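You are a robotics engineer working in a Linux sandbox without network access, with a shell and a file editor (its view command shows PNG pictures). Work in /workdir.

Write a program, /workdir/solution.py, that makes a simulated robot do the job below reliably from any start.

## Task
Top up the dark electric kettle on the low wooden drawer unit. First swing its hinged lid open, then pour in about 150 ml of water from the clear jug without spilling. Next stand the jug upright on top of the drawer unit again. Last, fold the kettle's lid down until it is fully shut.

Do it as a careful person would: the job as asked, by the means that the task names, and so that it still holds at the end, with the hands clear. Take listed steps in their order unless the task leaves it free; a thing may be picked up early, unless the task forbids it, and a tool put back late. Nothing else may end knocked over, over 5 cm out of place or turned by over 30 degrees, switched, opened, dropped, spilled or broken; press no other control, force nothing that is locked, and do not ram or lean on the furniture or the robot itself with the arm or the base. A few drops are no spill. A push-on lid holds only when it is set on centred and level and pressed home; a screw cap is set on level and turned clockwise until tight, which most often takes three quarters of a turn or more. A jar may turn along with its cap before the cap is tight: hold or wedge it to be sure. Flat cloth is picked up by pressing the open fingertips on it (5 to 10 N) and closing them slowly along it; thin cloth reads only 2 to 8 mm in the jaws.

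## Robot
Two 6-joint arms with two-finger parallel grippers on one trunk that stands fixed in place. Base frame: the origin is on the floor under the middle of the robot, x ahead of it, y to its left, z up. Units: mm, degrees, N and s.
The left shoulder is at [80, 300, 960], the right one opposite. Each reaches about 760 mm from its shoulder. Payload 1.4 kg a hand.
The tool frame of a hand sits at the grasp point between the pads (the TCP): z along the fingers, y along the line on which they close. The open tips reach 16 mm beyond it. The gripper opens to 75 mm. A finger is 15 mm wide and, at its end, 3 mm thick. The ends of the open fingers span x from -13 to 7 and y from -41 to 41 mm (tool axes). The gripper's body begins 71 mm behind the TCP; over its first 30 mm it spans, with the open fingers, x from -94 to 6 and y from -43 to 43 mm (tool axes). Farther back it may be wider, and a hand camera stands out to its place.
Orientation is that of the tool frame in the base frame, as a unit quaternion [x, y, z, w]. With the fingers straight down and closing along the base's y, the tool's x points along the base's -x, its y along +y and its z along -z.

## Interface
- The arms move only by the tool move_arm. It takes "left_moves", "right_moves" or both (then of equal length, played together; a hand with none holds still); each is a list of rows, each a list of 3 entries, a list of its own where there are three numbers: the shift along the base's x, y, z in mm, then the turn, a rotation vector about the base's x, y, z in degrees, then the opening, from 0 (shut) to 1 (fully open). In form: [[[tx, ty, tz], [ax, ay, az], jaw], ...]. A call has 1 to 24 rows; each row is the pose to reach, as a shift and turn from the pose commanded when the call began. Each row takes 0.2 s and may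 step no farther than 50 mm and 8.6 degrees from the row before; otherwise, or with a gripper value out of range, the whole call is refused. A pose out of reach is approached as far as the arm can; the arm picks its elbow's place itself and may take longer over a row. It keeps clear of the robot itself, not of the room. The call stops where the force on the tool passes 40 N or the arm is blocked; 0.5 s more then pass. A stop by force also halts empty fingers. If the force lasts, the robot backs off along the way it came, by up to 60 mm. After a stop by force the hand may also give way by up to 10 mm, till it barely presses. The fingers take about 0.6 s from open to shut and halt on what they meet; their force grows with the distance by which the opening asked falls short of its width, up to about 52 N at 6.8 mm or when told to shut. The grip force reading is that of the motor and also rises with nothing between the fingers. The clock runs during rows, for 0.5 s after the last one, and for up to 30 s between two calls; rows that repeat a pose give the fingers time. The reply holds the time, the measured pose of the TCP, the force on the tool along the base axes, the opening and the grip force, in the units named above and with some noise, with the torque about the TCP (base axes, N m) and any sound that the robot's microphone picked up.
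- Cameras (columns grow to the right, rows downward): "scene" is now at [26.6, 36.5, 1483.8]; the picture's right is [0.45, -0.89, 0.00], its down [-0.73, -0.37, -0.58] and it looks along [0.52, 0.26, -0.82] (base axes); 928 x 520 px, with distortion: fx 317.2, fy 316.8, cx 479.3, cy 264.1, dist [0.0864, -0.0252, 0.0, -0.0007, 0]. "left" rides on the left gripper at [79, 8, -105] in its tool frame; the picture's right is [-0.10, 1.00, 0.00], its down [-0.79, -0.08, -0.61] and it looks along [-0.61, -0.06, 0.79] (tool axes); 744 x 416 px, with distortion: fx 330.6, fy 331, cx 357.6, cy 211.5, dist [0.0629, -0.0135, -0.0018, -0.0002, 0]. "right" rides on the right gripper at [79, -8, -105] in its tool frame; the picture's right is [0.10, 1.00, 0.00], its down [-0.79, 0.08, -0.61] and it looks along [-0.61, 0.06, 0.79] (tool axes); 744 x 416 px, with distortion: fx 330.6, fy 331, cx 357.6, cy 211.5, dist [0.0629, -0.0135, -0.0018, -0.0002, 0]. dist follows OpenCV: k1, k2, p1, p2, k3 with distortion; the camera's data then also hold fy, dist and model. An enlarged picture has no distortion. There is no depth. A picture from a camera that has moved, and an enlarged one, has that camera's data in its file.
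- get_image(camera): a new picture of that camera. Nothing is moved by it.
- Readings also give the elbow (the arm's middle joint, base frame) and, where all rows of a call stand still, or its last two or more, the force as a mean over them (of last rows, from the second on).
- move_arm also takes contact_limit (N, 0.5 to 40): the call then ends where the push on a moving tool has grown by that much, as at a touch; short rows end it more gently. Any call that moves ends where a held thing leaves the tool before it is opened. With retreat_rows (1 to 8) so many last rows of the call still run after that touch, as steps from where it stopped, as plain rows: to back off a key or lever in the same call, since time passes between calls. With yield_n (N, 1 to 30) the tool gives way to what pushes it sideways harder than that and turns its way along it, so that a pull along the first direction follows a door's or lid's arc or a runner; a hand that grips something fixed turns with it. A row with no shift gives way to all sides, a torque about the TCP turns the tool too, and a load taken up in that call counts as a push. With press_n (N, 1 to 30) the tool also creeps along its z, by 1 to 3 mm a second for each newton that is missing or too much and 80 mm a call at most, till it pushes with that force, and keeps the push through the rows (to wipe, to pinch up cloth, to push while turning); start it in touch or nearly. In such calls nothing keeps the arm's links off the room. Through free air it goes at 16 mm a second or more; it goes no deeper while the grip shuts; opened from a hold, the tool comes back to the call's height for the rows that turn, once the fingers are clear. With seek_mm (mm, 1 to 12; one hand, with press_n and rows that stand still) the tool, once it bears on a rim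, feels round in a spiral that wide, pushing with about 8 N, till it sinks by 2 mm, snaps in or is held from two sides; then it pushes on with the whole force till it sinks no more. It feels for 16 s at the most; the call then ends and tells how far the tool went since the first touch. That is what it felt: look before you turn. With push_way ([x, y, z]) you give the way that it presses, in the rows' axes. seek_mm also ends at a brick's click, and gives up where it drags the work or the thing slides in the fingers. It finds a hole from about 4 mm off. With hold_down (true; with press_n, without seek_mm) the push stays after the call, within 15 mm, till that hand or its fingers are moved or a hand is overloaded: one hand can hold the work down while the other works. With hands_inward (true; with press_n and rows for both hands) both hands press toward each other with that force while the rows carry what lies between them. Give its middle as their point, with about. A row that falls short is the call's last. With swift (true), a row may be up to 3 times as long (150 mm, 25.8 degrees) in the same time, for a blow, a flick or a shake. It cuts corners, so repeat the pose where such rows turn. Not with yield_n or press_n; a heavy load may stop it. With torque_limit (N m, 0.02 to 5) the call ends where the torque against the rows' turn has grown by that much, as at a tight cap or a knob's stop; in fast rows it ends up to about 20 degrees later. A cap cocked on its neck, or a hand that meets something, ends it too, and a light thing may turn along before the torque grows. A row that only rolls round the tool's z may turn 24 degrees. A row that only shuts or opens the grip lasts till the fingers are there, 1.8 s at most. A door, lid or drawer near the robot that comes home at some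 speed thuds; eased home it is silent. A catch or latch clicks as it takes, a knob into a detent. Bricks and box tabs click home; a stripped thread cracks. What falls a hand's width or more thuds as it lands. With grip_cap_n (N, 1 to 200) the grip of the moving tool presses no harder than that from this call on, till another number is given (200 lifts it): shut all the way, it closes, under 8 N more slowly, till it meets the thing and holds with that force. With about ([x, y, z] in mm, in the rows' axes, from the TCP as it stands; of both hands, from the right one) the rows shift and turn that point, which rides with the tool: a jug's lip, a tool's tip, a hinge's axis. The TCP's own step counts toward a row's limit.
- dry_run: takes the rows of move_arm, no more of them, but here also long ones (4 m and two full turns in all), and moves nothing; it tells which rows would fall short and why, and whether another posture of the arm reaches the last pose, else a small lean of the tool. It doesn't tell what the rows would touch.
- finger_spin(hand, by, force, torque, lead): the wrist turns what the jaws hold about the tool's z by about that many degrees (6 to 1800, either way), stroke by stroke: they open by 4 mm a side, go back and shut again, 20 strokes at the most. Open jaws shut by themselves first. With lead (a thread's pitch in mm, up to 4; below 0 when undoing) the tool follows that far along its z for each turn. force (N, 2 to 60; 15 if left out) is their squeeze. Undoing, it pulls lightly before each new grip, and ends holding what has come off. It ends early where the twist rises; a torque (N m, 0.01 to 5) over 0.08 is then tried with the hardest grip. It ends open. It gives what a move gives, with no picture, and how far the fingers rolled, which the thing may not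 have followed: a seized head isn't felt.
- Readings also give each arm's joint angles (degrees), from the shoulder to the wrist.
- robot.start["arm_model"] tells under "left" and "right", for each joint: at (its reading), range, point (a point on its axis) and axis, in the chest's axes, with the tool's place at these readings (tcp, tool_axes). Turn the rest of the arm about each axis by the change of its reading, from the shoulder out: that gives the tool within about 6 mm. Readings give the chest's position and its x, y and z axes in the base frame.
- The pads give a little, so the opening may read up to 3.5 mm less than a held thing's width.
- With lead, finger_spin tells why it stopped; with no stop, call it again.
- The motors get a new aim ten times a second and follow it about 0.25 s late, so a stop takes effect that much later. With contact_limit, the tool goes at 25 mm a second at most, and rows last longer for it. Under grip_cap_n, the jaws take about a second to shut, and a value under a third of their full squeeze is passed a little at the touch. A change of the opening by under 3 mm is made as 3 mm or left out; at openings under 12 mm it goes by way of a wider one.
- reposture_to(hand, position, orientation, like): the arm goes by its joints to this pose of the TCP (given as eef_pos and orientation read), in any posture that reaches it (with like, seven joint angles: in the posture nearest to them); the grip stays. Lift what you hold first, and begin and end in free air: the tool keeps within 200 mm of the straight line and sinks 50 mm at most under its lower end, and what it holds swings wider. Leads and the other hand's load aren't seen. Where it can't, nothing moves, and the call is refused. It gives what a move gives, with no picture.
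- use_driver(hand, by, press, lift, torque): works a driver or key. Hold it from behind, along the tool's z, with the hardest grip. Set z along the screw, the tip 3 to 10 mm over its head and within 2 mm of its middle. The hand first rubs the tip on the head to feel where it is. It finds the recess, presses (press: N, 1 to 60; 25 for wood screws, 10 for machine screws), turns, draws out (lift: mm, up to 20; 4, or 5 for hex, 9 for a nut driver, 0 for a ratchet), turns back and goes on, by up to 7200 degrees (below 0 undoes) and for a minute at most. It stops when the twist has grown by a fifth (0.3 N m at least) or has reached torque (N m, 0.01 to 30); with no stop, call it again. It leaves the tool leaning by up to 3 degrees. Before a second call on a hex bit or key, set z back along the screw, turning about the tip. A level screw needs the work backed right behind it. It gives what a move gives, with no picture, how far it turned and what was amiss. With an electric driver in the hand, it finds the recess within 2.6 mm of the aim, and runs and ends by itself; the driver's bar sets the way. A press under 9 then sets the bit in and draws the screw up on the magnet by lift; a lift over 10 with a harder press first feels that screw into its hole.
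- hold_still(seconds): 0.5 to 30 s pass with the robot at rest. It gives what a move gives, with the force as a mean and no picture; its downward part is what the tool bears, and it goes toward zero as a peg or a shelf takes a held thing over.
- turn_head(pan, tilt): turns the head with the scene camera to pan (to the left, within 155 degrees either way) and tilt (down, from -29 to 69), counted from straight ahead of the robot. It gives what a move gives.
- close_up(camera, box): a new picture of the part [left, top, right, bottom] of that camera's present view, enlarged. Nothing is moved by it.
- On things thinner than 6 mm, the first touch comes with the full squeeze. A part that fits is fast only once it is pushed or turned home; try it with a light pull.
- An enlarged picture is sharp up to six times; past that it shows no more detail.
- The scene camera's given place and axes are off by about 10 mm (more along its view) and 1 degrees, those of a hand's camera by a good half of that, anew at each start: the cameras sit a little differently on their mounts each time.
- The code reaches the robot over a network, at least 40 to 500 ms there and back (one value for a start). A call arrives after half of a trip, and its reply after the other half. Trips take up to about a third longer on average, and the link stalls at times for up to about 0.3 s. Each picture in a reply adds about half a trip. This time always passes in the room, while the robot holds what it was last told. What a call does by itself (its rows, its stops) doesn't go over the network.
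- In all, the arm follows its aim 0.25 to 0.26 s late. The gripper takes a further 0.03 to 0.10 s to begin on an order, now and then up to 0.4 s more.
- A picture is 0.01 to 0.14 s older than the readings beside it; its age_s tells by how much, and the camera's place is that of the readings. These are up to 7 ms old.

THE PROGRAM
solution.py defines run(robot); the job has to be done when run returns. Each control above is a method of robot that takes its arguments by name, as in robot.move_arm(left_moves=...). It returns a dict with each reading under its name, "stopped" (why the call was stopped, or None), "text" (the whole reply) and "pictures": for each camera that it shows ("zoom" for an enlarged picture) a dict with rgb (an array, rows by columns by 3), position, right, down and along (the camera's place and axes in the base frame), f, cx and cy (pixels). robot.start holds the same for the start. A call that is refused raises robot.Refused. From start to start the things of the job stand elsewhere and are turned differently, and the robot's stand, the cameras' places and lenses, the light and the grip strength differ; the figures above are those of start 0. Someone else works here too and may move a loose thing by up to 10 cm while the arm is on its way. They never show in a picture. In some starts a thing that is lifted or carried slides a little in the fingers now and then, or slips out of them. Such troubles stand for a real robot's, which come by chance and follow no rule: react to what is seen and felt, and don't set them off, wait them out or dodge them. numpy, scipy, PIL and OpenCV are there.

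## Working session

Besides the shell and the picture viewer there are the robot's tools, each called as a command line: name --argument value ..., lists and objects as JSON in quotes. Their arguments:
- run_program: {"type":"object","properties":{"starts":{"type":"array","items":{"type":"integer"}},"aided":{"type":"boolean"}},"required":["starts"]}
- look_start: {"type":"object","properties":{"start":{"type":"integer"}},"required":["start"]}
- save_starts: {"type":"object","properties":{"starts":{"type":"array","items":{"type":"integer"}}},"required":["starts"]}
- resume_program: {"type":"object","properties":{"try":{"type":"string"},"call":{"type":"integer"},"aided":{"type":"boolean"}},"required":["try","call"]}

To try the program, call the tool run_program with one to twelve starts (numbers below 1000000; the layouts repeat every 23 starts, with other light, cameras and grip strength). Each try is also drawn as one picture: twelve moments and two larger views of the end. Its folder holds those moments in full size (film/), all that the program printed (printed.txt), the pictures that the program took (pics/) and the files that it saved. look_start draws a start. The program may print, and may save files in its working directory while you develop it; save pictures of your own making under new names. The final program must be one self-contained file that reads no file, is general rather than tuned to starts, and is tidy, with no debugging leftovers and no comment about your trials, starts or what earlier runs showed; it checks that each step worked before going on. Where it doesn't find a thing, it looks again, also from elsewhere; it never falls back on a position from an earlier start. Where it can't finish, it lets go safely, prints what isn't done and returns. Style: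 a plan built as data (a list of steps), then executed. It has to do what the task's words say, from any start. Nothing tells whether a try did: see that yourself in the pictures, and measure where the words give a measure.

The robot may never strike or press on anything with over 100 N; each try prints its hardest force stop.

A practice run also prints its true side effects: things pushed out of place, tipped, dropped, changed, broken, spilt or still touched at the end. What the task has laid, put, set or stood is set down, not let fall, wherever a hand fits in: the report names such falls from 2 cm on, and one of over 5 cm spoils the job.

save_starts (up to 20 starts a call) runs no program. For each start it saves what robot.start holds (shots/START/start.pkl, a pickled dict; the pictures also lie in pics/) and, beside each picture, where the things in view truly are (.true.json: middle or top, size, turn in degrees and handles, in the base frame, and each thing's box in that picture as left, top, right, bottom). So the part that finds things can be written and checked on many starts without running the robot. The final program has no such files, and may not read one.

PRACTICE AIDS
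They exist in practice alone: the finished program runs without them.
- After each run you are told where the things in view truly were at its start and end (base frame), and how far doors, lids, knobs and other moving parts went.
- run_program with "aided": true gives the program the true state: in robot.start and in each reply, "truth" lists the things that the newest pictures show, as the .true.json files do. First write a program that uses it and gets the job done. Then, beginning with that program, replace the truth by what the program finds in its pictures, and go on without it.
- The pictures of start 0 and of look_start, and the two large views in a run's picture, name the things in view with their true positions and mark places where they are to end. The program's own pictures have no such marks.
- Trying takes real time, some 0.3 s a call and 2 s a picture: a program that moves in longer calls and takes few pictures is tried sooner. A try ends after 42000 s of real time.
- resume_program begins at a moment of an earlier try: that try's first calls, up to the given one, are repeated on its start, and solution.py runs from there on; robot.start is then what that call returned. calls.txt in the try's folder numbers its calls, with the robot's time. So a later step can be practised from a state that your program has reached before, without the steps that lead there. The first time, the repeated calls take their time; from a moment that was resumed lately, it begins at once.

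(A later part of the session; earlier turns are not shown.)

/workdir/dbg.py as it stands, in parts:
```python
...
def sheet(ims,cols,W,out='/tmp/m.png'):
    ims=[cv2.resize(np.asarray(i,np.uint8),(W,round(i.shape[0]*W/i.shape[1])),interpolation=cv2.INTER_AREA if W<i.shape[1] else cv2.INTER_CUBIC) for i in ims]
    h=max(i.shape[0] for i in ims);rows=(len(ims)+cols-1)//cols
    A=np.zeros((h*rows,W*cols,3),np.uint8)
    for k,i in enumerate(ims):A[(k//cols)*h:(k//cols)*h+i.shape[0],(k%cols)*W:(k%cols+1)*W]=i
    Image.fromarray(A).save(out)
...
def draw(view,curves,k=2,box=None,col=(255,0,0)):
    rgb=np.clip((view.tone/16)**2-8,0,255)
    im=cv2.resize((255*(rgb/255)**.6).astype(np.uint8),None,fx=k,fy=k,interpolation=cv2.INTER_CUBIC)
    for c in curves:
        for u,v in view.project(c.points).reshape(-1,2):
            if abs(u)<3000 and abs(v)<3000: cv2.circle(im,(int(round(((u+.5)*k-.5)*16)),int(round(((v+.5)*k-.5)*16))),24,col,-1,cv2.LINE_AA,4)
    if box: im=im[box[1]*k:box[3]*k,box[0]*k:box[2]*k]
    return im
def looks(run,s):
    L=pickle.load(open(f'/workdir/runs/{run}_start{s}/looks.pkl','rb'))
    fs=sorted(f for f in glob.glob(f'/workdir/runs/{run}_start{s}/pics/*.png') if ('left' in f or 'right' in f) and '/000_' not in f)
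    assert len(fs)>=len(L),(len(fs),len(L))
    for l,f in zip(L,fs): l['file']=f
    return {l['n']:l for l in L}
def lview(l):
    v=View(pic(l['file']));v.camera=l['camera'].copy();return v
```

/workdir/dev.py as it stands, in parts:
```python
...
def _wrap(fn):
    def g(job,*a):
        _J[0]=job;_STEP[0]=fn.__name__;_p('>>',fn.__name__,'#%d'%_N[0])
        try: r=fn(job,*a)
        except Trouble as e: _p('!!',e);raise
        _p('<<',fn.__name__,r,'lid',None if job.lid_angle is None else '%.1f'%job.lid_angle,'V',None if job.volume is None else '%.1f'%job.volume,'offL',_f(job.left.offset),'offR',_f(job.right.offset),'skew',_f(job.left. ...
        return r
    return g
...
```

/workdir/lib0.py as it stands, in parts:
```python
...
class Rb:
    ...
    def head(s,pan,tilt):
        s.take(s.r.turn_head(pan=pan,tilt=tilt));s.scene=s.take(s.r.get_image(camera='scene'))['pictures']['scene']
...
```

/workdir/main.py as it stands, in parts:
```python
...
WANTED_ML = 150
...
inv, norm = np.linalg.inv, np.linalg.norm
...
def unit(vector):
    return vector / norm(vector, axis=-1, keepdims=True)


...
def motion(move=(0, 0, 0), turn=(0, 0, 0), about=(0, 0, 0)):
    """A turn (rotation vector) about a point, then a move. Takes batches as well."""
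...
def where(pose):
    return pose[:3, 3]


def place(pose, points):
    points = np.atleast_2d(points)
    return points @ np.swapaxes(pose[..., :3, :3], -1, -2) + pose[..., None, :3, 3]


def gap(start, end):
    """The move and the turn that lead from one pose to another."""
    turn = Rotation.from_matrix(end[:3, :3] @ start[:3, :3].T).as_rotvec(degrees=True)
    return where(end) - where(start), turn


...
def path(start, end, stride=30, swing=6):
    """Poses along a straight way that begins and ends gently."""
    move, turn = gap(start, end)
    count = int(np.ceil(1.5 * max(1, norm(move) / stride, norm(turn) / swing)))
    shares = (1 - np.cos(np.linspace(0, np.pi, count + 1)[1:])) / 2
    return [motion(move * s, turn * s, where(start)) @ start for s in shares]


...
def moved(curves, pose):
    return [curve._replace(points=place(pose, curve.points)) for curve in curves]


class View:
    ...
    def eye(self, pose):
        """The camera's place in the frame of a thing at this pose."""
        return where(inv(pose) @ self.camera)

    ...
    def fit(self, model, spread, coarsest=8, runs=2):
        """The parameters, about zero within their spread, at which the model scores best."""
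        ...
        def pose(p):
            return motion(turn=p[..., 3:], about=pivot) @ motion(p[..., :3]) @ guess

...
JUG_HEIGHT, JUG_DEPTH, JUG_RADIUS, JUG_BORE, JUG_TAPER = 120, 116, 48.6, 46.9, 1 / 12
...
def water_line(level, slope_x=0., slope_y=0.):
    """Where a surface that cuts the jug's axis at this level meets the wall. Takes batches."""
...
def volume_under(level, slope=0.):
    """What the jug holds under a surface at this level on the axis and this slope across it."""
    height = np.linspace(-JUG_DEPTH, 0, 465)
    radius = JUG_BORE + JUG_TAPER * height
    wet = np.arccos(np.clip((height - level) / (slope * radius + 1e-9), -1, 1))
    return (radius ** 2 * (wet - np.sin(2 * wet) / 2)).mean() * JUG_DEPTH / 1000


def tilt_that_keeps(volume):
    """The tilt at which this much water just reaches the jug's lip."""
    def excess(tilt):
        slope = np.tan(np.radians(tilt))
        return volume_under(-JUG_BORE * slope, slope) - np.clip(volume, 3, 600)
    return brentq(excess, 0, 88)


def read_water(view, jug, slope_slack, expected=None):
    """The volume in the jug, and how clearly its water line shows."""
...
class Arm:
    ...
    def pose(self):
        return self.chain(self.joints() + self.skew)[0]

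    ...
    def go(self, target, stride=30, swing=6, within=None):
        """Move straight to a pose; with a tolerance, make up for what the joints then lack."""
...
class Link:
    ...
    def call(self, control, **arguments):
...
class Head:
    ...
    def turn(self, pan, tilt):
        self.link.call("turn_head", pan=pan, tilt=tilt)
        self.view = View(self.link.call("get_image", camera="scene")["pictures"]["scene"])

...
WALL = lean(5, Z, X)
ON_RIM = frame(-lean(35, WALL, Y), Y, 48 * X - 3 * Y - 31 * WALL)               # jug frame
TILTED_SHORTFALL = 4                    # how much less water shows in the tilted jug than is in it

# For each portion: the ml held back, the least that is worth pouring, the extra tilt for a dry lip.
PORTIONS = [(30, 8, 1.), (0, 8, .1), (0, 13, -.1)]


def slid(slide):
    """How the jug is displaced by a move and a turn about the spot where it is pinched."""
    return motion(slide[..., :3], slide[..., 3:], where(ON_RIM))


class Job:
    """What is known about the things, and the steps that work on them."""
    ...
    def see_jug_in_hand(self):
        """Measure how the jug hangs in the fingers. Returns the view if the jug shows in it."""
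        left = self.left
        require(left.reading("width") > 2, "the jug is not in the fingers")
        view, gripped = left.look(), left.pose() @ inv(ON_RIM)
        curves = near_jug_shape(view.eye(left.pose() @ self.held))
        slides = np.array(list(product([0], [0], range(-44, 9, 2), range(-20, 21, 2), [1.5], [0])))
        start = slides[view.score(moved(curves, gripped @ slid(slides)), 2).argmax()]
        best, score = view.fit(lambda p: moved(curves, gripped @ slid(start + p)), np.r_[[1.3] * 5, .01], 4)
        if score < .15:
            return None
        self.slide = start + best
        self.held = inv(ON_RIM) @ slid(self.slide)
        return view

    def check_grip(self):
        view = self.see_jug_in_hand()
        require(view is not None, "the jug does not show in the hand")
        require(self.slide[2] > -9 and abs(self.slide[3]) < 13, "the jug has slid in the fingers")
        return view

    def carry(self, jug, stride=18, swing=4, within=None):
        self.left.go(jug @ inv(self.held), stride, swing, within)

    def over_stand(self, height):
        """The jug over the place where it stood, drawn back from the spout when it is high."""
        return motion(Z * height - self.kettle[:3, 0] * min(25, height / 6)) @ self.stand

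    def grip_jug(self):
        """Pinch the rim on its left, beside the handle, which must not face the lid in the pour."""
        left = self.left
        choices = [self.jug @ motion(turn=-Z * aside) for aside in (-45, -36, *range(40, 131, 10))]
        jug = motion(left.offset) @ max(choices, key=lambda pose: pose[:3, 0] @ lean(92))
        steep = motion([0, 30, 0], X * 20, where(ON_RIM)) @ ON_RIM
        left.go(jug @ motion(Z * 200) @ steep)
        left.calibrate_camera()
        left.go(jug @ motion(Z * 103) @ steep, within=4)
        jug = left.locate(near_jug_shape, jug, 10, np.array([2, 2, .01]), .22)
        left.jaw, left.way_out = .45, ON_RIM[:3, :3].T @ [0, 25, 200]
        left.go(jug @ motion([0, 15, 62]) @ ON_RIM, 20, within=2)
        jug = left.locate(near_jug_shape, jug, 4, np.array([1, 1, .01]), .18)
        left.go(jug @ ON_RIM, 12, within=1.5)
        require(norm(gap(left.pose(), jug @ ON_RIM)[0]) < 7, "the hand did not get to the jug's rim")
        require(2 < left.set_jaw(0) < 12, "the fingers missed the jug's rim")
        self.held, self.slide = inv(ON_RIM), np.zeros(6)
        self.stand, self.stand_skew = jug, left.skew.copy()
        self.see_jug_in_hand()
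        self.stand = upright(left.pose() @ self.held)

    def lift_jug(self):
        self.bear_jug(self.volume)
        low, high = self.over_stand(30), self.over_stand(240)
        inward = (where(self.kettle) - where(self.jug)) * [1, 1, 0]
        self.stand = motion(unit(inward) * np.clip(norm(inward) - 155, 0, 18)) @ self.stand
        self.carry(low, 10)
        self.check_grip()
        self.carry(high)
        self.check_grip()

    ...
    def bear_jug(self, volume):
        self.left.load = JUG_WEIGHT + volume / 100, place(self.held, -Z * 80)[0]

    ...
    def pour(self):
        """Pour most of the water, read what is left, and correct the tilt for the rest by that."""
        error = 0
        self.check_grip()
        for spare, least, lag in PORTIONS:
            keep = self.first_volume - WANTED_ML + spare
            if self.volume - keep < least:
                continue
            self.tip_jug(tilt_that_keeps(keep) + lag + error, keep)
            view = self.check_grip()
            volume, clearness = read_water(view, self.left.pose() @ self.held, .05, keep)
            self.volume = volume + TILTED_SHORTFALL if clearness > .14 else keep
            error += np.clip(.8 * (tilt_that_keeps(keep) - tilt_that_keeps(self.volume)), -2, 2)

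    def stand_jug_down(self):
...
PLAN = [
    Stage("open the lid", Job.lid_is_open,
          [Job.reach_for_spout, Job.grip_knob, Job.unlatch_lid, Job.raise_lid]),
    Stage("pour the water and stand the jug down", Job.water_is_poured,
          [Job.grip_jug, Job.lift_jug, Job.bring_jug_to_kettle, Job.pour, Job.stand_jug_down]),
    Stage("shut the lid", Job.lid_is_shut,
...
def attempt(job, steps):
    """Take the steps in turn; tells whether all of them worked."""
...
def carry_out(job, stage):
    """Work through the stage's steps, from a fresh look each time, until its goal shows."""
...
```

View /tmp/m.png

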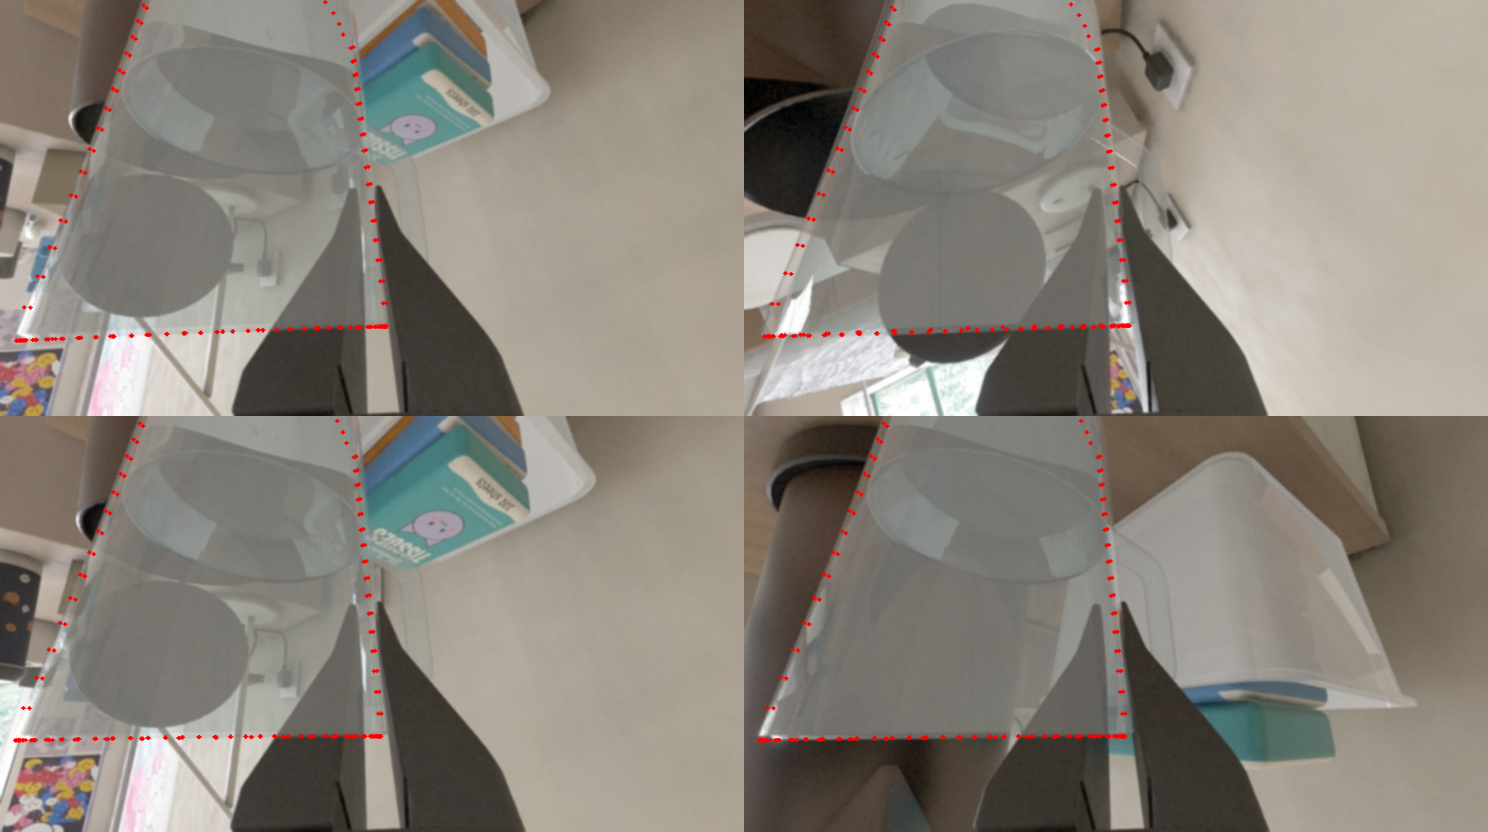

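```bash
cd /workdir && python - <<'E'
s=open('main.py').read()
def rep(a,b):
    global s
    assert s.count(a)==1,(a,s.count(a))
    s=s.replace(a,b)
rep("48 * X - 3 * Y - 31 * WALL)               # jug frame","48 * X + Y - 23 * WALL)                   # jug frame")
rep("range(-44, 9, 2)","range(-36, 9, 2)")
rep("left.go(jug @ motion(Z * 200) @ steep)","left.go(jug @ motion(Z * 195) @ steep)")
rep("left.go(jug @ motion(Z * 103) @ steep, within=4)","left.go(jug @ motion(Z * 95) @ steep, within=4)")
rep("steep = motion([0, 30, 0], X * 20","steep = motion([0, 26, 0], X * 20")
rep("ON_RIM[:3, :3].T @ [0, 25, 200]","ON_RIM[:3, :3].T @ [0, 22, 195]")
rep("motion([0, 15, 62]) @ ON_RIM","motion([0, 11, 53]) @ ON_RIM")
rep("""        slides = np.array(list(product([0], [0], range(-36, 9, 2), range(-20, 21, 2), [1.5], [0])))
        start = slides[view.score(moved(curves, gripped @ slid(slides)), 2).argmax()]
        best, score = view.fit(lambda p: moved(curves, gripped @ slid(start + p)), np.r_[[1.3] * 5, .01], 4)
        if score < .15:
            return None
        self.slide = start + best
        self.held = inv(ON_RIM) @ slid(self.slide)
        return view
""","""
        def model(slide):
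            return moved(curves, gripped @ slid(slide))

        def refine(start):
            change, score = view.fit(lambda p: model(start + p), np.r_[[1.3] * 5, .01], 4)
            return start + change, score

        slides = np.array(list(product([0], [0], range(-36, 9, 2), range(-20, 21, 2), [0, 1.5, 3], [0])))
        starts = self.slide, slides[view.score(model(slides), 2).argmax()]
        slide, score = max(map(refine, starts), key=lambda fit: fit[1])
        if score < .15:
            return None
        self.slide, self.held = slide, inv(ON_RIM) @ slid(slide)
        return view
""")
open('main.py','w').write(s)
E
cat main.py dev.py > solution.py; cat >> solution.py <<'E'

def _lift(self):
    self.bear_jug(self.volume)
    spot=place(self.kettle,[-138,-59,0])[0]
    low=self.over_stand(30)
    self.carry(low,10);self.check_grip()
    self.stand=motion((spot-where(self.jug))*[1,1,0])@self.stand
    self.over_stand=lambda h: motion(Z*h)@self.stand
    self.carry(self.over_stand(50));self.carry(self.over_stand(240));self.check_grip()
def run(robot):
    job=Job(robot);_J[0]=job
    carry_out(job,PLAN[0])
    PLAN[1].reached(job)
    attempt(job,[PLAN[1].steps[0],_wrap(_lift)])
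    job.link.call('hold_still',seconds=1);job.head.turn(0,57)
E
```

```text
(no output)
```

run_program --starts '[42]' --aided true

```text
start 42: the program ran to its end; ended at 123 s after 66 calls; force stops 0; side effects: water jug is still touched; picture: runs/031_start42/film.png
truly, at the start (base frame, mm): kettle lid middle [603.0, -17.0, 830.0], turned to -0.0 degrees (shut 0.0, open 85.0); water jug middle [441.0, 64.0, 660.0], turned -136.0 degrees; electric kettle middle [621.0, -32.0, 719.0], turned -40.0 degrees; pedestal top top [678.0, 49.0, 600.0], turned -45.0 degrees; tissue pack middle [661.0, 187.0, 761.0], turned -137.0 degrees; tissue pack middle [661.0, 187.0, 726.0], turned -133.0 degrees; tissue pack middle [661.0, 187.0, 691.0], turned -137.0 degrees; tissue pack middle [661.0, 187.0, 656.0], turned -133.0 degrees; clear tub middle [668.0, 202.0, 670.0], turned -135.0 degrees; cup lid middle [771.0, -403.0, 894.0], turned -135.0 degrees; takeaway cup middle [771.0, -403.0, 805.0], turned -135.0 degrees; pedestal key middle [621.0, -234.0, 538.0], turned -135.0 degrees; pedestal lock middle [636.0, -222.0, 538.0], turned to 90.0 degrees (shut 0.0, open 90.0); kettle base middle [605.0, -18.0, 611.0], turned -40.0 degrees; small card box middle [827.0, -304.0, 767.0], turned -105.0 degrees
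truly, at the end (base frame, mm): kettle lid middle [657.0, -54.0, 895.0], turned to 84.8 degrees (shut 0.0, open 85.0); water jug middle [454.0, 1.0, 900.0], turned -137.0 degrees; electric kettle middle [623.0, -31.0, 719.0], turned -35.0 degrees; tissue pack middle [661.0, 187.0, 761.0], turned -137.0 degrees; tissue pack middle [661.0, 187.0, 726.0], turned -133.0 degrees; tissue pack middle [661.0, 187.0, 691.0], turned -137.0 degrees; tissue pack middle [661.0, 187.0, 656.0], turned -133.0 degrees; kettle base middle [605.0, -18.0, 611.0], turned -39.0 degrees; clear tub middle [668.0, 202.0, 670.0], turned -135.0 degrees; cup lid middle [771.0, -403.0, 894.0], turned -135.0 degrees; takeaway cup middle [771.0, -403.0, 805.0], turned -135.0 degrees
truly, parts that move: kettle lid turns from 0 (shut) to 85 (open) degrees: -0 at the start, -0 to 85 on the way, 84.8 at the end; pedestal lock turns from 0 (shut) to 90 (open) degrees: 90 at the start, 90 to 90 on the way, 90 at the end; pedestal top drawer slides from 0 (shut) to 330 (open) mm: 0 at the start, 0 to 0 on the way, 0 at the end; desk lamp power button slides from 0 (shut) to 2 (open) mm: -0 at the start, -0 to -0 on the way, -0 at the end; desk lamp head turns from 0 (shut) to 60 (open) degrees: 48 at the start, 48 to 48 on the way, 48 at the end; pedestal middle drawer slides from 0 (shut) to 330 (open) mm: 0 at the start, 0 to 0 on the way, 0 at the end
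```

```bash
cd /workdir && sed -n '/>> _lift/,$p' runs/031_start42/log.txt | cut -c1-330
```

```text
>> _lift #58
   #59 t110.9 l n5 P 455.5 126.7 722.7 F 3.1 -1.3 -6.3 w6.5 | lid 84.8 K 623.0 -31.0 719.0 t1 y-35.0 J 440.0 66.0 694.0 t2 y-137.0   est J 466.7 79.2 692.1 t1.2
   look #60 left
   fit held_jug_shape sc 0.33 slide 1.5 -0.0 3.1 -0.1 2.8
   #61 t114.0 l n6 P 473.5 62.8 743.9 F -3.8 3.6 -2.0 w6.5 | lid 84.8 K 623.0 -31.0 719.0 t1 y-35.0 J 458.0 1.0 715.0 t2 y-137.0   est J 484.4 14.6 713.5 t1.5
   #62 t118.2 l n16 P 471.0 65.1 931.0 F -1.1 1.5 -5.5 w6.5 | lid 84.8 K 623.0 -31.0 719.0 t1 y-35.0 J 454.0 1.0 900.0 t1 y-137.0   est J 481.6 17.3 899.8 t0.8
   look #63 left
   fit held_jug_shape sc 0.24 slide 1.5 -0.9 2.4 0.3 3.1
<< _lift None lid 84.2 V 268.0 offL 14.8 6.0 -14.4 offR -2.3 -1.4 -16.6 skew -1.5 0.4 1.4 |  lid 84.8 K 623.0 -31.0 719.0 t1 y-35.0 J 454.0 1.0 900.0 t1 y-137.0
   #64 t121.2 l n0 P 471.1 65.2 931.0 F -0.9 0.0 -5.5 w6.5 | lid 84.8 K 623.0 -31.0 719.0 t1 y-35.0 J 454.0 1.0 900.0 t1 y-137.0   est J 482.3 17.2 899.5 t0.8
```

```bash
cd /workdir && cat > w5.py <<'E'
from dbg import *
import re,os
def cases():
    out=[]
    for d in sorted(glob.glob('runs/0*_start*')):
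        run,s=re.match(r'runs/(\d+)_start(\d+)',d).groups()
        if int(run)<27 or not os.path.exists(d+'/looks.pkl'): continue
        L=looks(run,s);last=None;n=None;step=''
        for x in open(d+'/log.txt'):
            x=x.strip()
            if x.startswith('>>'): step=x.split()[1]
            if x.startswith('look'): n=int(x.split()[1][1:])
            if x.startswith('water') and step=='pour': last=(n,float(x.split()[1]),float(x.split()[3]))
            if x.startswith('<< water_is_poured') and last:
                l=dict(L[last[0]]);nxt=L[min(k for k in L if k>last[0])]
                l['held']=nxt['held'];out.append((run,s,l,last[1],last[2],float(x.split()[6])));last=None
    return out
if __name__=='__main__':
    ims=[]
    for run,s,l,r,c,V in cases():
        v=lview(l);P=l['tool']@l['held']
        print(run,s,'head %.0f  hand %+.0f/%.2f |'%(V,r-V,c),*['%+.0f/%.2f'%((lambda a:(a[0]-V,a[1]))(read_water(v,P,k,V))) for k in (.05,.02,.008,.001)])
        if r-V<-10:
            sl=-P[2,:2]/P[2,2];lv=brentq(lambda z:volume_under(z,norm(sl))-V,-150,0)
            ims+= [draw(v,[],2,(0,0,420,240)),draw(v,moved(water_line(lv,*sl),P),2,(0,0,420,240))]
    sheet(ims[:4],2,740)
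E
python w5.py
```

```text
027 10 head 92  hand +3/0.18 | +3/0.18 -0/0.17 -1/0.17 -2/0.17
027 11 head 55  hand -2/0.17 | -2/0.17 -2/0.17 -3/0.17 -3/0.16
027 12 head 81  hand -1/0.22 | -1/0.22 -2/0.21 -4/0.21 -4/0.20
027 8 head 113  hand -5/0.31 | -5/0.31 -5/0.31 -6/0.31 -5/0.30
029 39 head 91  hand -17/0.17 | -17/0.17 -20/0.13 -25/0.08 -29/0.08
029 39 head 69  hand -8/0.19 | -8/0.19 -7/0.19 -7/0.19 -7/0.19
029 40 head 87  hand -2/0.22 | -1/0.22 -6/0.20 -11/0.16 -11/0.16
029 41 head 68  hand -4/0.17 | -4/0.17 -7/0.15 -11/0.09 -12/0.09
029 43 head 68  hand +1/0.21 | +1/0.21 -3/0.20 -8/0.13 -9/0.11
029 44 head 143  hand -2/0.26 | -2/0.26 -3/0.26 -3/0.26 -4/0.25
029 45 head 112  hand -4/0.27 | -4/0.27 -4/0.27 -4/0.25 -4/0.20
030 28 head 96  hand -4/0.29 | -4/0.29 -3/0.29 -2/0.28 -1/0.26
030 31 head 122  hand +6/0.24 | +6/0.24 +6/0.24 +4/0.22 +2/0.21
030 35 head 81  hand -18/0.18 | -18/0.18 -18/0.17 -22/0.11 -23/0.10
030 35 head 65  hand +0/0.18 | +0/0.18 +0/0.18 +3/0.16 +3/0.15
```

View /tmp/m.png

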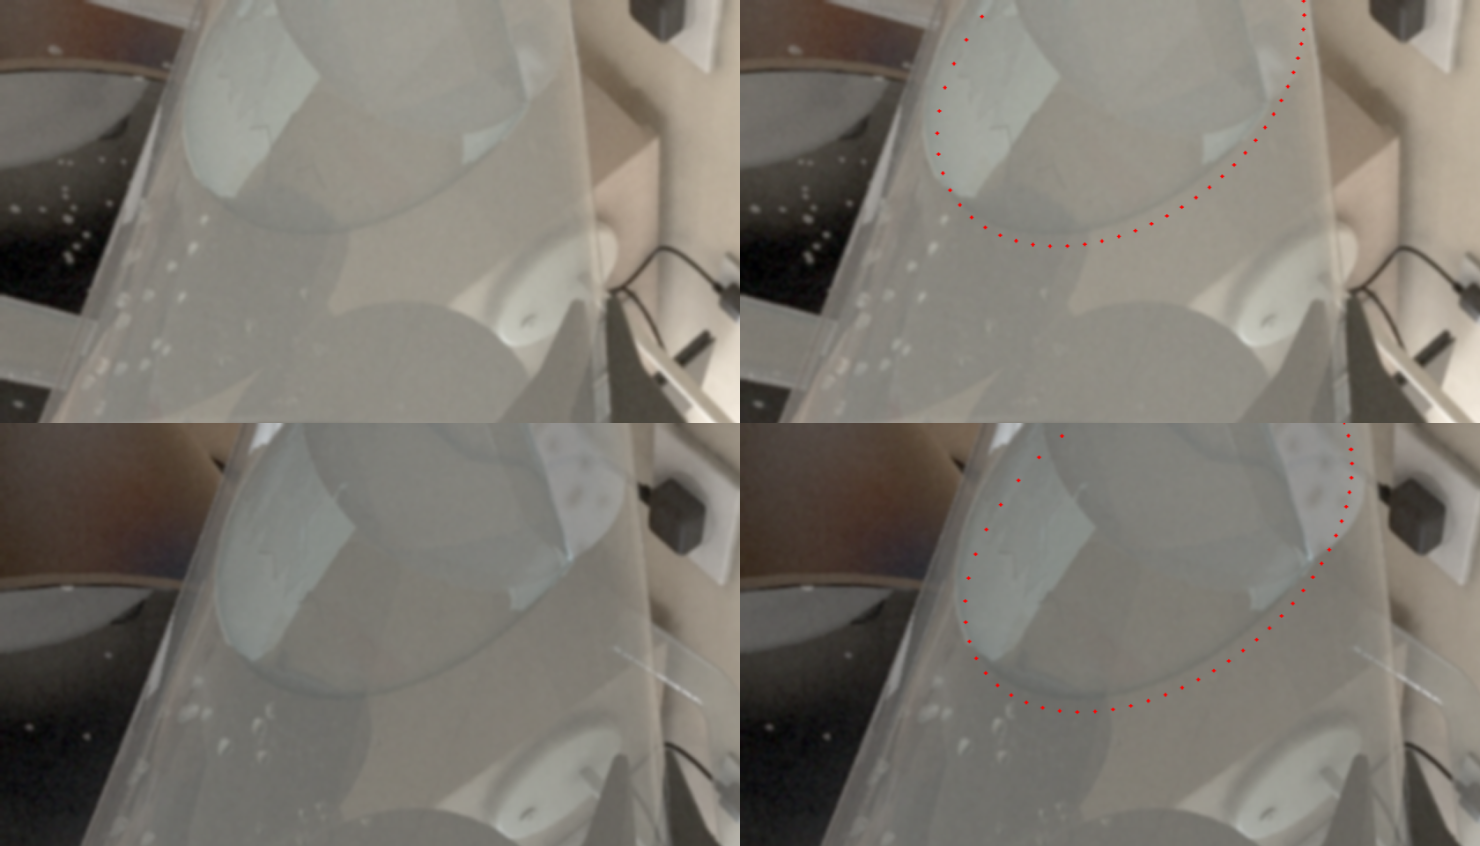

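```bash
cd /workdir && cat > w6.py <<'E'
from w5 import *
E=[]
for run,s,l,r,c,V in cases():
    L=looks(run,s);ks=sorted(L);n=l['n']
    g=max(k for k in ks if k<n and L[k]['step']=='grip_jug')
    H=[L[k]['held'] for k in ks if g<k<=n]+[l['held']]
    O=inv(L[g]['held'])
    S=np.array([np.r_[place(O@h,where(O))[0]-where(O),gap(np.eye(4),O@h)[1]] for h in H])
    mk=lambda q: inv(O)@motion(q[:3],q[3:],where(O))
    v=lview(l);e=[read_water(v,l['tool']@mk(q),.05,V)[0]-V for q in (S[-1],S[1],np.median(S[1:],0),S[1:].mean(0))]
    E.append(e);print(run,s,np.array(e),'z',S[:,2],'r',S[:,3])
print(np.mean(E,0),np.std(E,0))
E
python w6.py
```

```text
027 10 [3.4 4.8 1.8 1.8] z [1.3 1.6 1.5 1.8 1.7 1.7 1.6] r [0.1 0.4 0.  0.  0.2 0.2 0.1]
027 11 [-2.4 -5.1 -0.6 -1.8] z [0.7 0.4 0.9 0.9 0.9 0.9 1.1] r [ 0.2  0.   0.   0.2  0.2  0.2 -0.5]
027 12 [-0.9 -0.8 -0.5 -1.3] z [1.3 1.6 1.1 0.9 0.7 1.4 1.3 1.4] r [1.2 1.  0.8 0.8 0.5 0.6 0.7 0.6]
027 8 [-5.3  2.  -4.1 -3.2] z [ 0.1 -0.1  0.3 -1.3 -1.  -0.6 -0.6] r [ 0.8  1.1  0.8 -2.5 -2.1 -2.6 -2.5]
029 39 [-17.4  -2.2  -2.8 -11.3] z [4.  4.  3.6 3.9 3.9 4.  5.1] r [ 0.7  0.7  1.   0.8  0.2  0.2 -0.6]
029 39 [-8.1  7.8 -3.8 -7.1] z [ 0.6  0.7  1.2 -0.  -0.1 -0. ] r [-1.2 -1.2 -1.7 -5.3 -5.  -5.1]
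029 40 [-1.5 -2.6 -3.2 -2.5] z [2.2 2.1 2.6 2.2 2.4 2.2 2.8] r [1.6 1.8 1.5 1.4 1.5 1.1 1.6]
029 41 [-4.4 -6.4 -5.  -5.7] z [-0.1  0.   0.6 -0.7  0.2  0.3  0. ] r [0.8 0.7 0.9 0.1 0.6 0.5 0.3]
029 43 [ 0.6 -0.9 -0.7 -0.1] z [1.9 3.2 2.4 2.7 2.8 3.  2.7] r [1.7 2.1 1.8 1.6 1.4 1.2 1.8]
029 44 [-1.9  4.1 -0.6 -1.2] z [2.5 2.3 2.6 2.9 2.7 2.8 2.2] r [-0.3 -0.4 -0.5 -0.7 -0.2 -0.8 -2.6]
029 45 [-3.8  2.4 16.2 12.8] z [1.9 2.1 1.9 2.2 2.2 1.9 2.1 2. ] r [ 1.3  1.7  1.7  1.3  1.2  0.8  1.3 -1.6]
030 28 [-3.8 -1.8 -2.7 -4.4] z [-0.3  1.5 -0.7 -0.6 -0.7 -0.3 -0.3] r [0.6 2.2 0.8 0.6 0.4 0.4 0.3]
030 31 [ 6.4 -0.2  4.7  5.4] z [1.7 1.9 1.2 1.9 1.3 0.9 1. ] r [2.6 2.6 1.7 2.8 1.7 1.9 1.8]
030 35 [-18.  -15.9 -15.9 -15.7] z [3.1 3.2 3.  2.9 3.5 3.4] r [-1.7 -1.8 -1.7 -1.5 -2.  -2. ]
030 35 [ 0.2 -0.5  0.1 -0.8] z [ 0.   0.2 -0.5 -0.7 -0.3 -0.4] r [0.7 0.7 0.2 0.3 0.1 0.1]
[-3.8 -1.  -1.1 -2.3] [6.4 5.4 6.4 6.4]
```

```bash
cd /workdir && cat > w7.py <<'E'
from w5 import *
def rw(view,jug,ss,sh,expected):
    slope = -jug[2, :2] / jug[2, 2]
    levels = np.arange(-JUG_DEPTH - 15, -15)
    volumes = np.array([volume_under(level, norm(slope)) for level in levels])
    levels = levels[(volumes > 8) & (np.abs(volumes - expected) < 50)]
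    level = levels[view.score(moved(water_line(levels, *slope), jug), 2).argmax()]
    start = np.r_[level, slope]
    best, score = view.fit(lambda p: moved(water_line(*(start + p[:,:3]).T), jug@motion(p[:,3:]*X)),np.array([2, ss, ss,sh]), 4)
    return volume_under(level + best[0], norm(slope + best[1:3])), score,best
E=[]
for run,s,l,r,c,V in cases():
    v=lview(l);P=l['tool']@l['held']
    R=[rw(v,P,a,b,V) for a,b in ((.05,.01),(.05,1.5),(.03,1.5),(.02,1.5),(.08,1.5))]
    E.append([x[0]-V for x in R]);print(run,s,*['%+.0f/%.2f'%(x[0]-V,x[1]) for x in R],R[1][2]*[1,100,100,1])
print(np.mean(E,0),np.std(E,0))
E
python w7.py
```

```text
027 10 +3/0.18 +3/0.18 +0/0.17 +0/0.17 +3/0.18 [ 1.4  3.9  3.5 -0. ]
027 11 -2/0.17 -4/0.18 -4/0.18 -3/0.18 -4/0.18 [-0.3 -0.9 -1.4 -0.6]
027 12 -1/0.22 -2/0.22 -2/0.22 -2/0.22 -2/0.22 [0.2 0.3 3.2 0.4]
027 8 -5/0.31 -6/0.32 -6/0.32 -6/0.32 -6/0.32 [-0.3 -2.6  1.5  0.3]
029 39 -17/0.17 -15/0.21 -16/0.21 -17/0.21 -15/0.21 [ 2.8 -0.5  2.8 -3.1]
029 39 -8/0.19 -5/0.19 -6/0.19 -6/0.19 -5/0.19 [ 0.9 -0.3  1.8  0.3]
029 40 -1/0.22 -0/0.23 -2/0.22 -6/0.20 +1/0.23 [2.2 1.5 8.6 0.3]
029 41 -4/0.17 -6/0.24 -6/0.24 -7/0.24 -6/0.24 [ 1.2  0.2  1.3 -2.6]
029 43 +1/0.21 -4/0.27 -4/0.26 -4/0.26 -4/0.27 [ 1.1 -0.4  2.8 -1.7]
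029 44 -2/0.26 -1/0.27 -1/0.26 -3/0.26 -1/0.27 [ 0.2  2.3  1.6 -0.1]
029 45 -4/0.27 -3/0.27 -3/0.27 -3/0.27 -3/0.27 [ 0.1 -1.5  2.6 -0.2]
030 28 -4/0.29 -4/0.30 -4/0.29 -3/0.29 -4/0.30 [-1.2 -5.   0.9  0.4]
030 31 +6/0.24 +4/0.26 +4/0.26 +4/0.26 +4/0.26 [-0.1 -0.2  2.4  0.9]
030 35 -18/0.18 -21/0.22 -14/0.22 -15/0.22 -21/0.22 [-0.4 -3.  -2.8 -2.8]
030 35 +0/0.18 +1/0.18 +1/0.18 +2/0.18 +1/0.18 [-0.9 -3.1 -1.4  0.3]
[-3.8 -4.3 -4.2 -4.7 -4.2] [6.4 6.3 5.1 5.3 6.4]
```

```bash
cd /workdir && cat > w8.py <<'E'
from dbg import *
import re,os
R=[]
for d in sorted(glob.glob('runs/0*_start*')):
    run,s=re.match(r'runs/(\d+)_start(\d+)',d).groups()
    if int(run)<26 or not os.path.exists(d+'/log.txt'): continue
    seq=[];step=''
    for x in open(d+'/log.txt'):
        x=x.strip()
        if x.startswith('>>'): step=x.split()[1]
        if step=='pour' and ' n0 ' in x and 'est J' in x:
            t=float(x.split()[-1][1:])
            if t>50: tilt=t
        if x.startswith('water') and step=='pour': seq.append((tilt,float(x.split()[1])+4))
        if x.startswith('<< water_is_poured') and seq:
            V=float(x.split()[6]);a=[t-tilt_that_keeps(v) for t,v in seq];b=max(t for t,v in seq)-tilt_that_keeps(V)
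            print(run,s,'V %.0f'%V,'hand lag',np.array(a),'head lag %.1f'%b);R.append((a[0],b));seq=[]
R=np.array(R);print(R.mean(0),R.std(0));p=np.polyfit(*R.T,1);print('%.2f %.2f'%tuple(p),np.std(R[:,1]-np.polyval(p,R[:,0])))
E
python w8.py
```

```text
026 1 V 61 hand lag [0.7 0.2] head lag 0.3
026 10 V 90 hand lag [-3.9 -7.3] head lag -0.5
026 9 V 119 hand lag [2.2 0.6] head lag 0.9
027 10 V 92 hand lag [2.3 1.7] head lag 0.9
027 11 V 55 hand lag [1.6 0.4] head lag 0.2
027 12 V 81 hand lag [1.3 1.4 0.6] head lag 0.3
027 8 V 113 hand lag [0.1 0.1] head lag 0.2
029 39 V 91 hand lag [-0.9 -0.9] head lag 0.6
029 39 V 69 hand lag [-0.8] head lag -0.3
029 40 V 87 hand lag [2.  1.6] head lag 1.3
029 41 V 68 hand lag [0.2 0.4] head lag 0.5
029 43 V 68 hand lag [-0.1  0.5] head lag -0.1
029 44 V 143 hand lag [0.8 1. ] head lag 0.8
029 45 V 112 hand lag [-0.6  0.5  0.2] head lag 0.1
030 28 V 96 hand lag [ 0.1 -0.5] head lag -0.5
030 31 V 122 hand lag [3.2 2.7] head lag 1.7
030 35 V 81 hand lag [-1.7] head lag -0.0
030 35 V 65 hand lag [0.9] head lag 0.4
[0.4 0.4] [1.6 0.6]
0.27 0.28 0.3681390501275602
```

```bash
cd /workdir && python - <<'E'
s=open('main.py').read()
def rep(a,b):
    global s
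    assert s.count(a)==1,(a,s.count(a))
    s=s.replace(a,b)
rep("""# For each portion: the ml held back, the least that is worth pouring, the extra tilt for a dry lip.
PORTIONS = [(30, 8, 1.), (0, 8, .1), (0, 13, -.1)]
""","""BESIDE_KETTLE = 155                     # the jug is kept this near the kettle's axis, off the unit's edge

# For each portion: the ml held back, the extra tilt that makes the water run (more on a dry lip),
# and how much the level that shows afterwards counts against what the tilt should have left.
PORTIONS = [(30, 1., .35), (0, .6, .8), (0, .6, .8)]
""")
rep("than is in it\n\nBESIDE","than is in it\nBESIDE")
rep("""        for spare, least, lag in PORTIONS:
            keep = self.first_volume - WANTED_ML + spare
            if self.volume - keep < least:
""","""        for spare, lag, trust in PORTIONS:
            keep = self.first_volume - WANTED_ML + spare
            if self.volume - keep < 10:
""")
rep("""            volume, clearness = read_water(view, self.left.pose() @ self.held, .05, keep)
            self.volume = volume + TILTED_SHORTFALL if clearness > .14 else keep
            error += np.clip(.8 * (tilt_that_keeps(keep) - tilt_that_keeps(self.volume)), -2, 2)
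""","""            seen, clearness = read_water(view, self.left.pose() @ self.held, .05, keep)
            self.volume = keep + (trust * (seen + TILTED_SHORTFALL - keep) if clearness > .14 else 0)
            error += np.clip(tilt_that_keeps(keep) - tilt_that_keeps(self.volume), -2, 2)
""")
rep("min(25, height / 6)","min(15, height / 5)")
rep("""        low, high = self.over_stand(30), self.over_stand(240)
        inward = (where(self.kettle) - where(self.jug)) * [1, 1, 0]
        self.stand = motion(unit(inward) * np.clip(norm(inward) - 155, 0, 18)) @ self.stand
        self.carry(low, 10)
        self.check_grip()
        self.carry(high)
""","""        off_top = motion(Z * 30) @ self.stand
        inward = (where(self.kettle) - where(self.jug)) * [1, 1, 0]
        self.stand = motion(unit(inward) * np.clip(norm(inward) - BESIDE_KETTLE, -20, 22)) @ self.stand
        self.carry(off_top, 10)
        self.check_grip()
        self.carry(self.over_stand(240))
""")
open('main.py','w').write(s)
E
grep -n "def lift_jug" -A12 main.py
```

```text
872:    def lift_jug(self):
873-        self.bear_jug(self.volume)
874-        off_top = motion(Z * 30) @ self.stand
875-        inward = (where(self.kettle) - where(self.jug)) * [1, 1, 0]
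876-        self.stand = motion(unit(inward) * np.clip(norm(inward) - BESIDE_KETTLE, -20, 22)) @ self.stand
877-        self.carry(off_top, 10)
878-        self.check_grip()
879-        self.carry(self.over_stand(240))
880-        self.check_grip()
881-
882-    def pouring(self, tilt):
883-        """The jug at this tilt beside the kettle, clear of its rim; from 52 degrees on, lip over mouth."""
884-        height = 12 + min((KETTLE_RADIUS + 5) * np.tan(np.radians(85 - tilt)), JUG_HEIGHT * lean(tilt)[0])
```

```bash
cd /workdir && python - <<'E'
s=open('main.py').read()
def rep(a,b):
    global s
    assert s.count(a)==1,(a,s.count(a))
    s=s.replace(a,b)
rep("        off_top = motion(Z * 30) @ self.stand\n","")
rep("self.carry(off_top, 10)","self.carry(self.over_stand(30), 10)")
open('main.py','w').write(s)
E
cat main.py dev.py > solution.py; python -c "import main"
```

```text
(no output)
```

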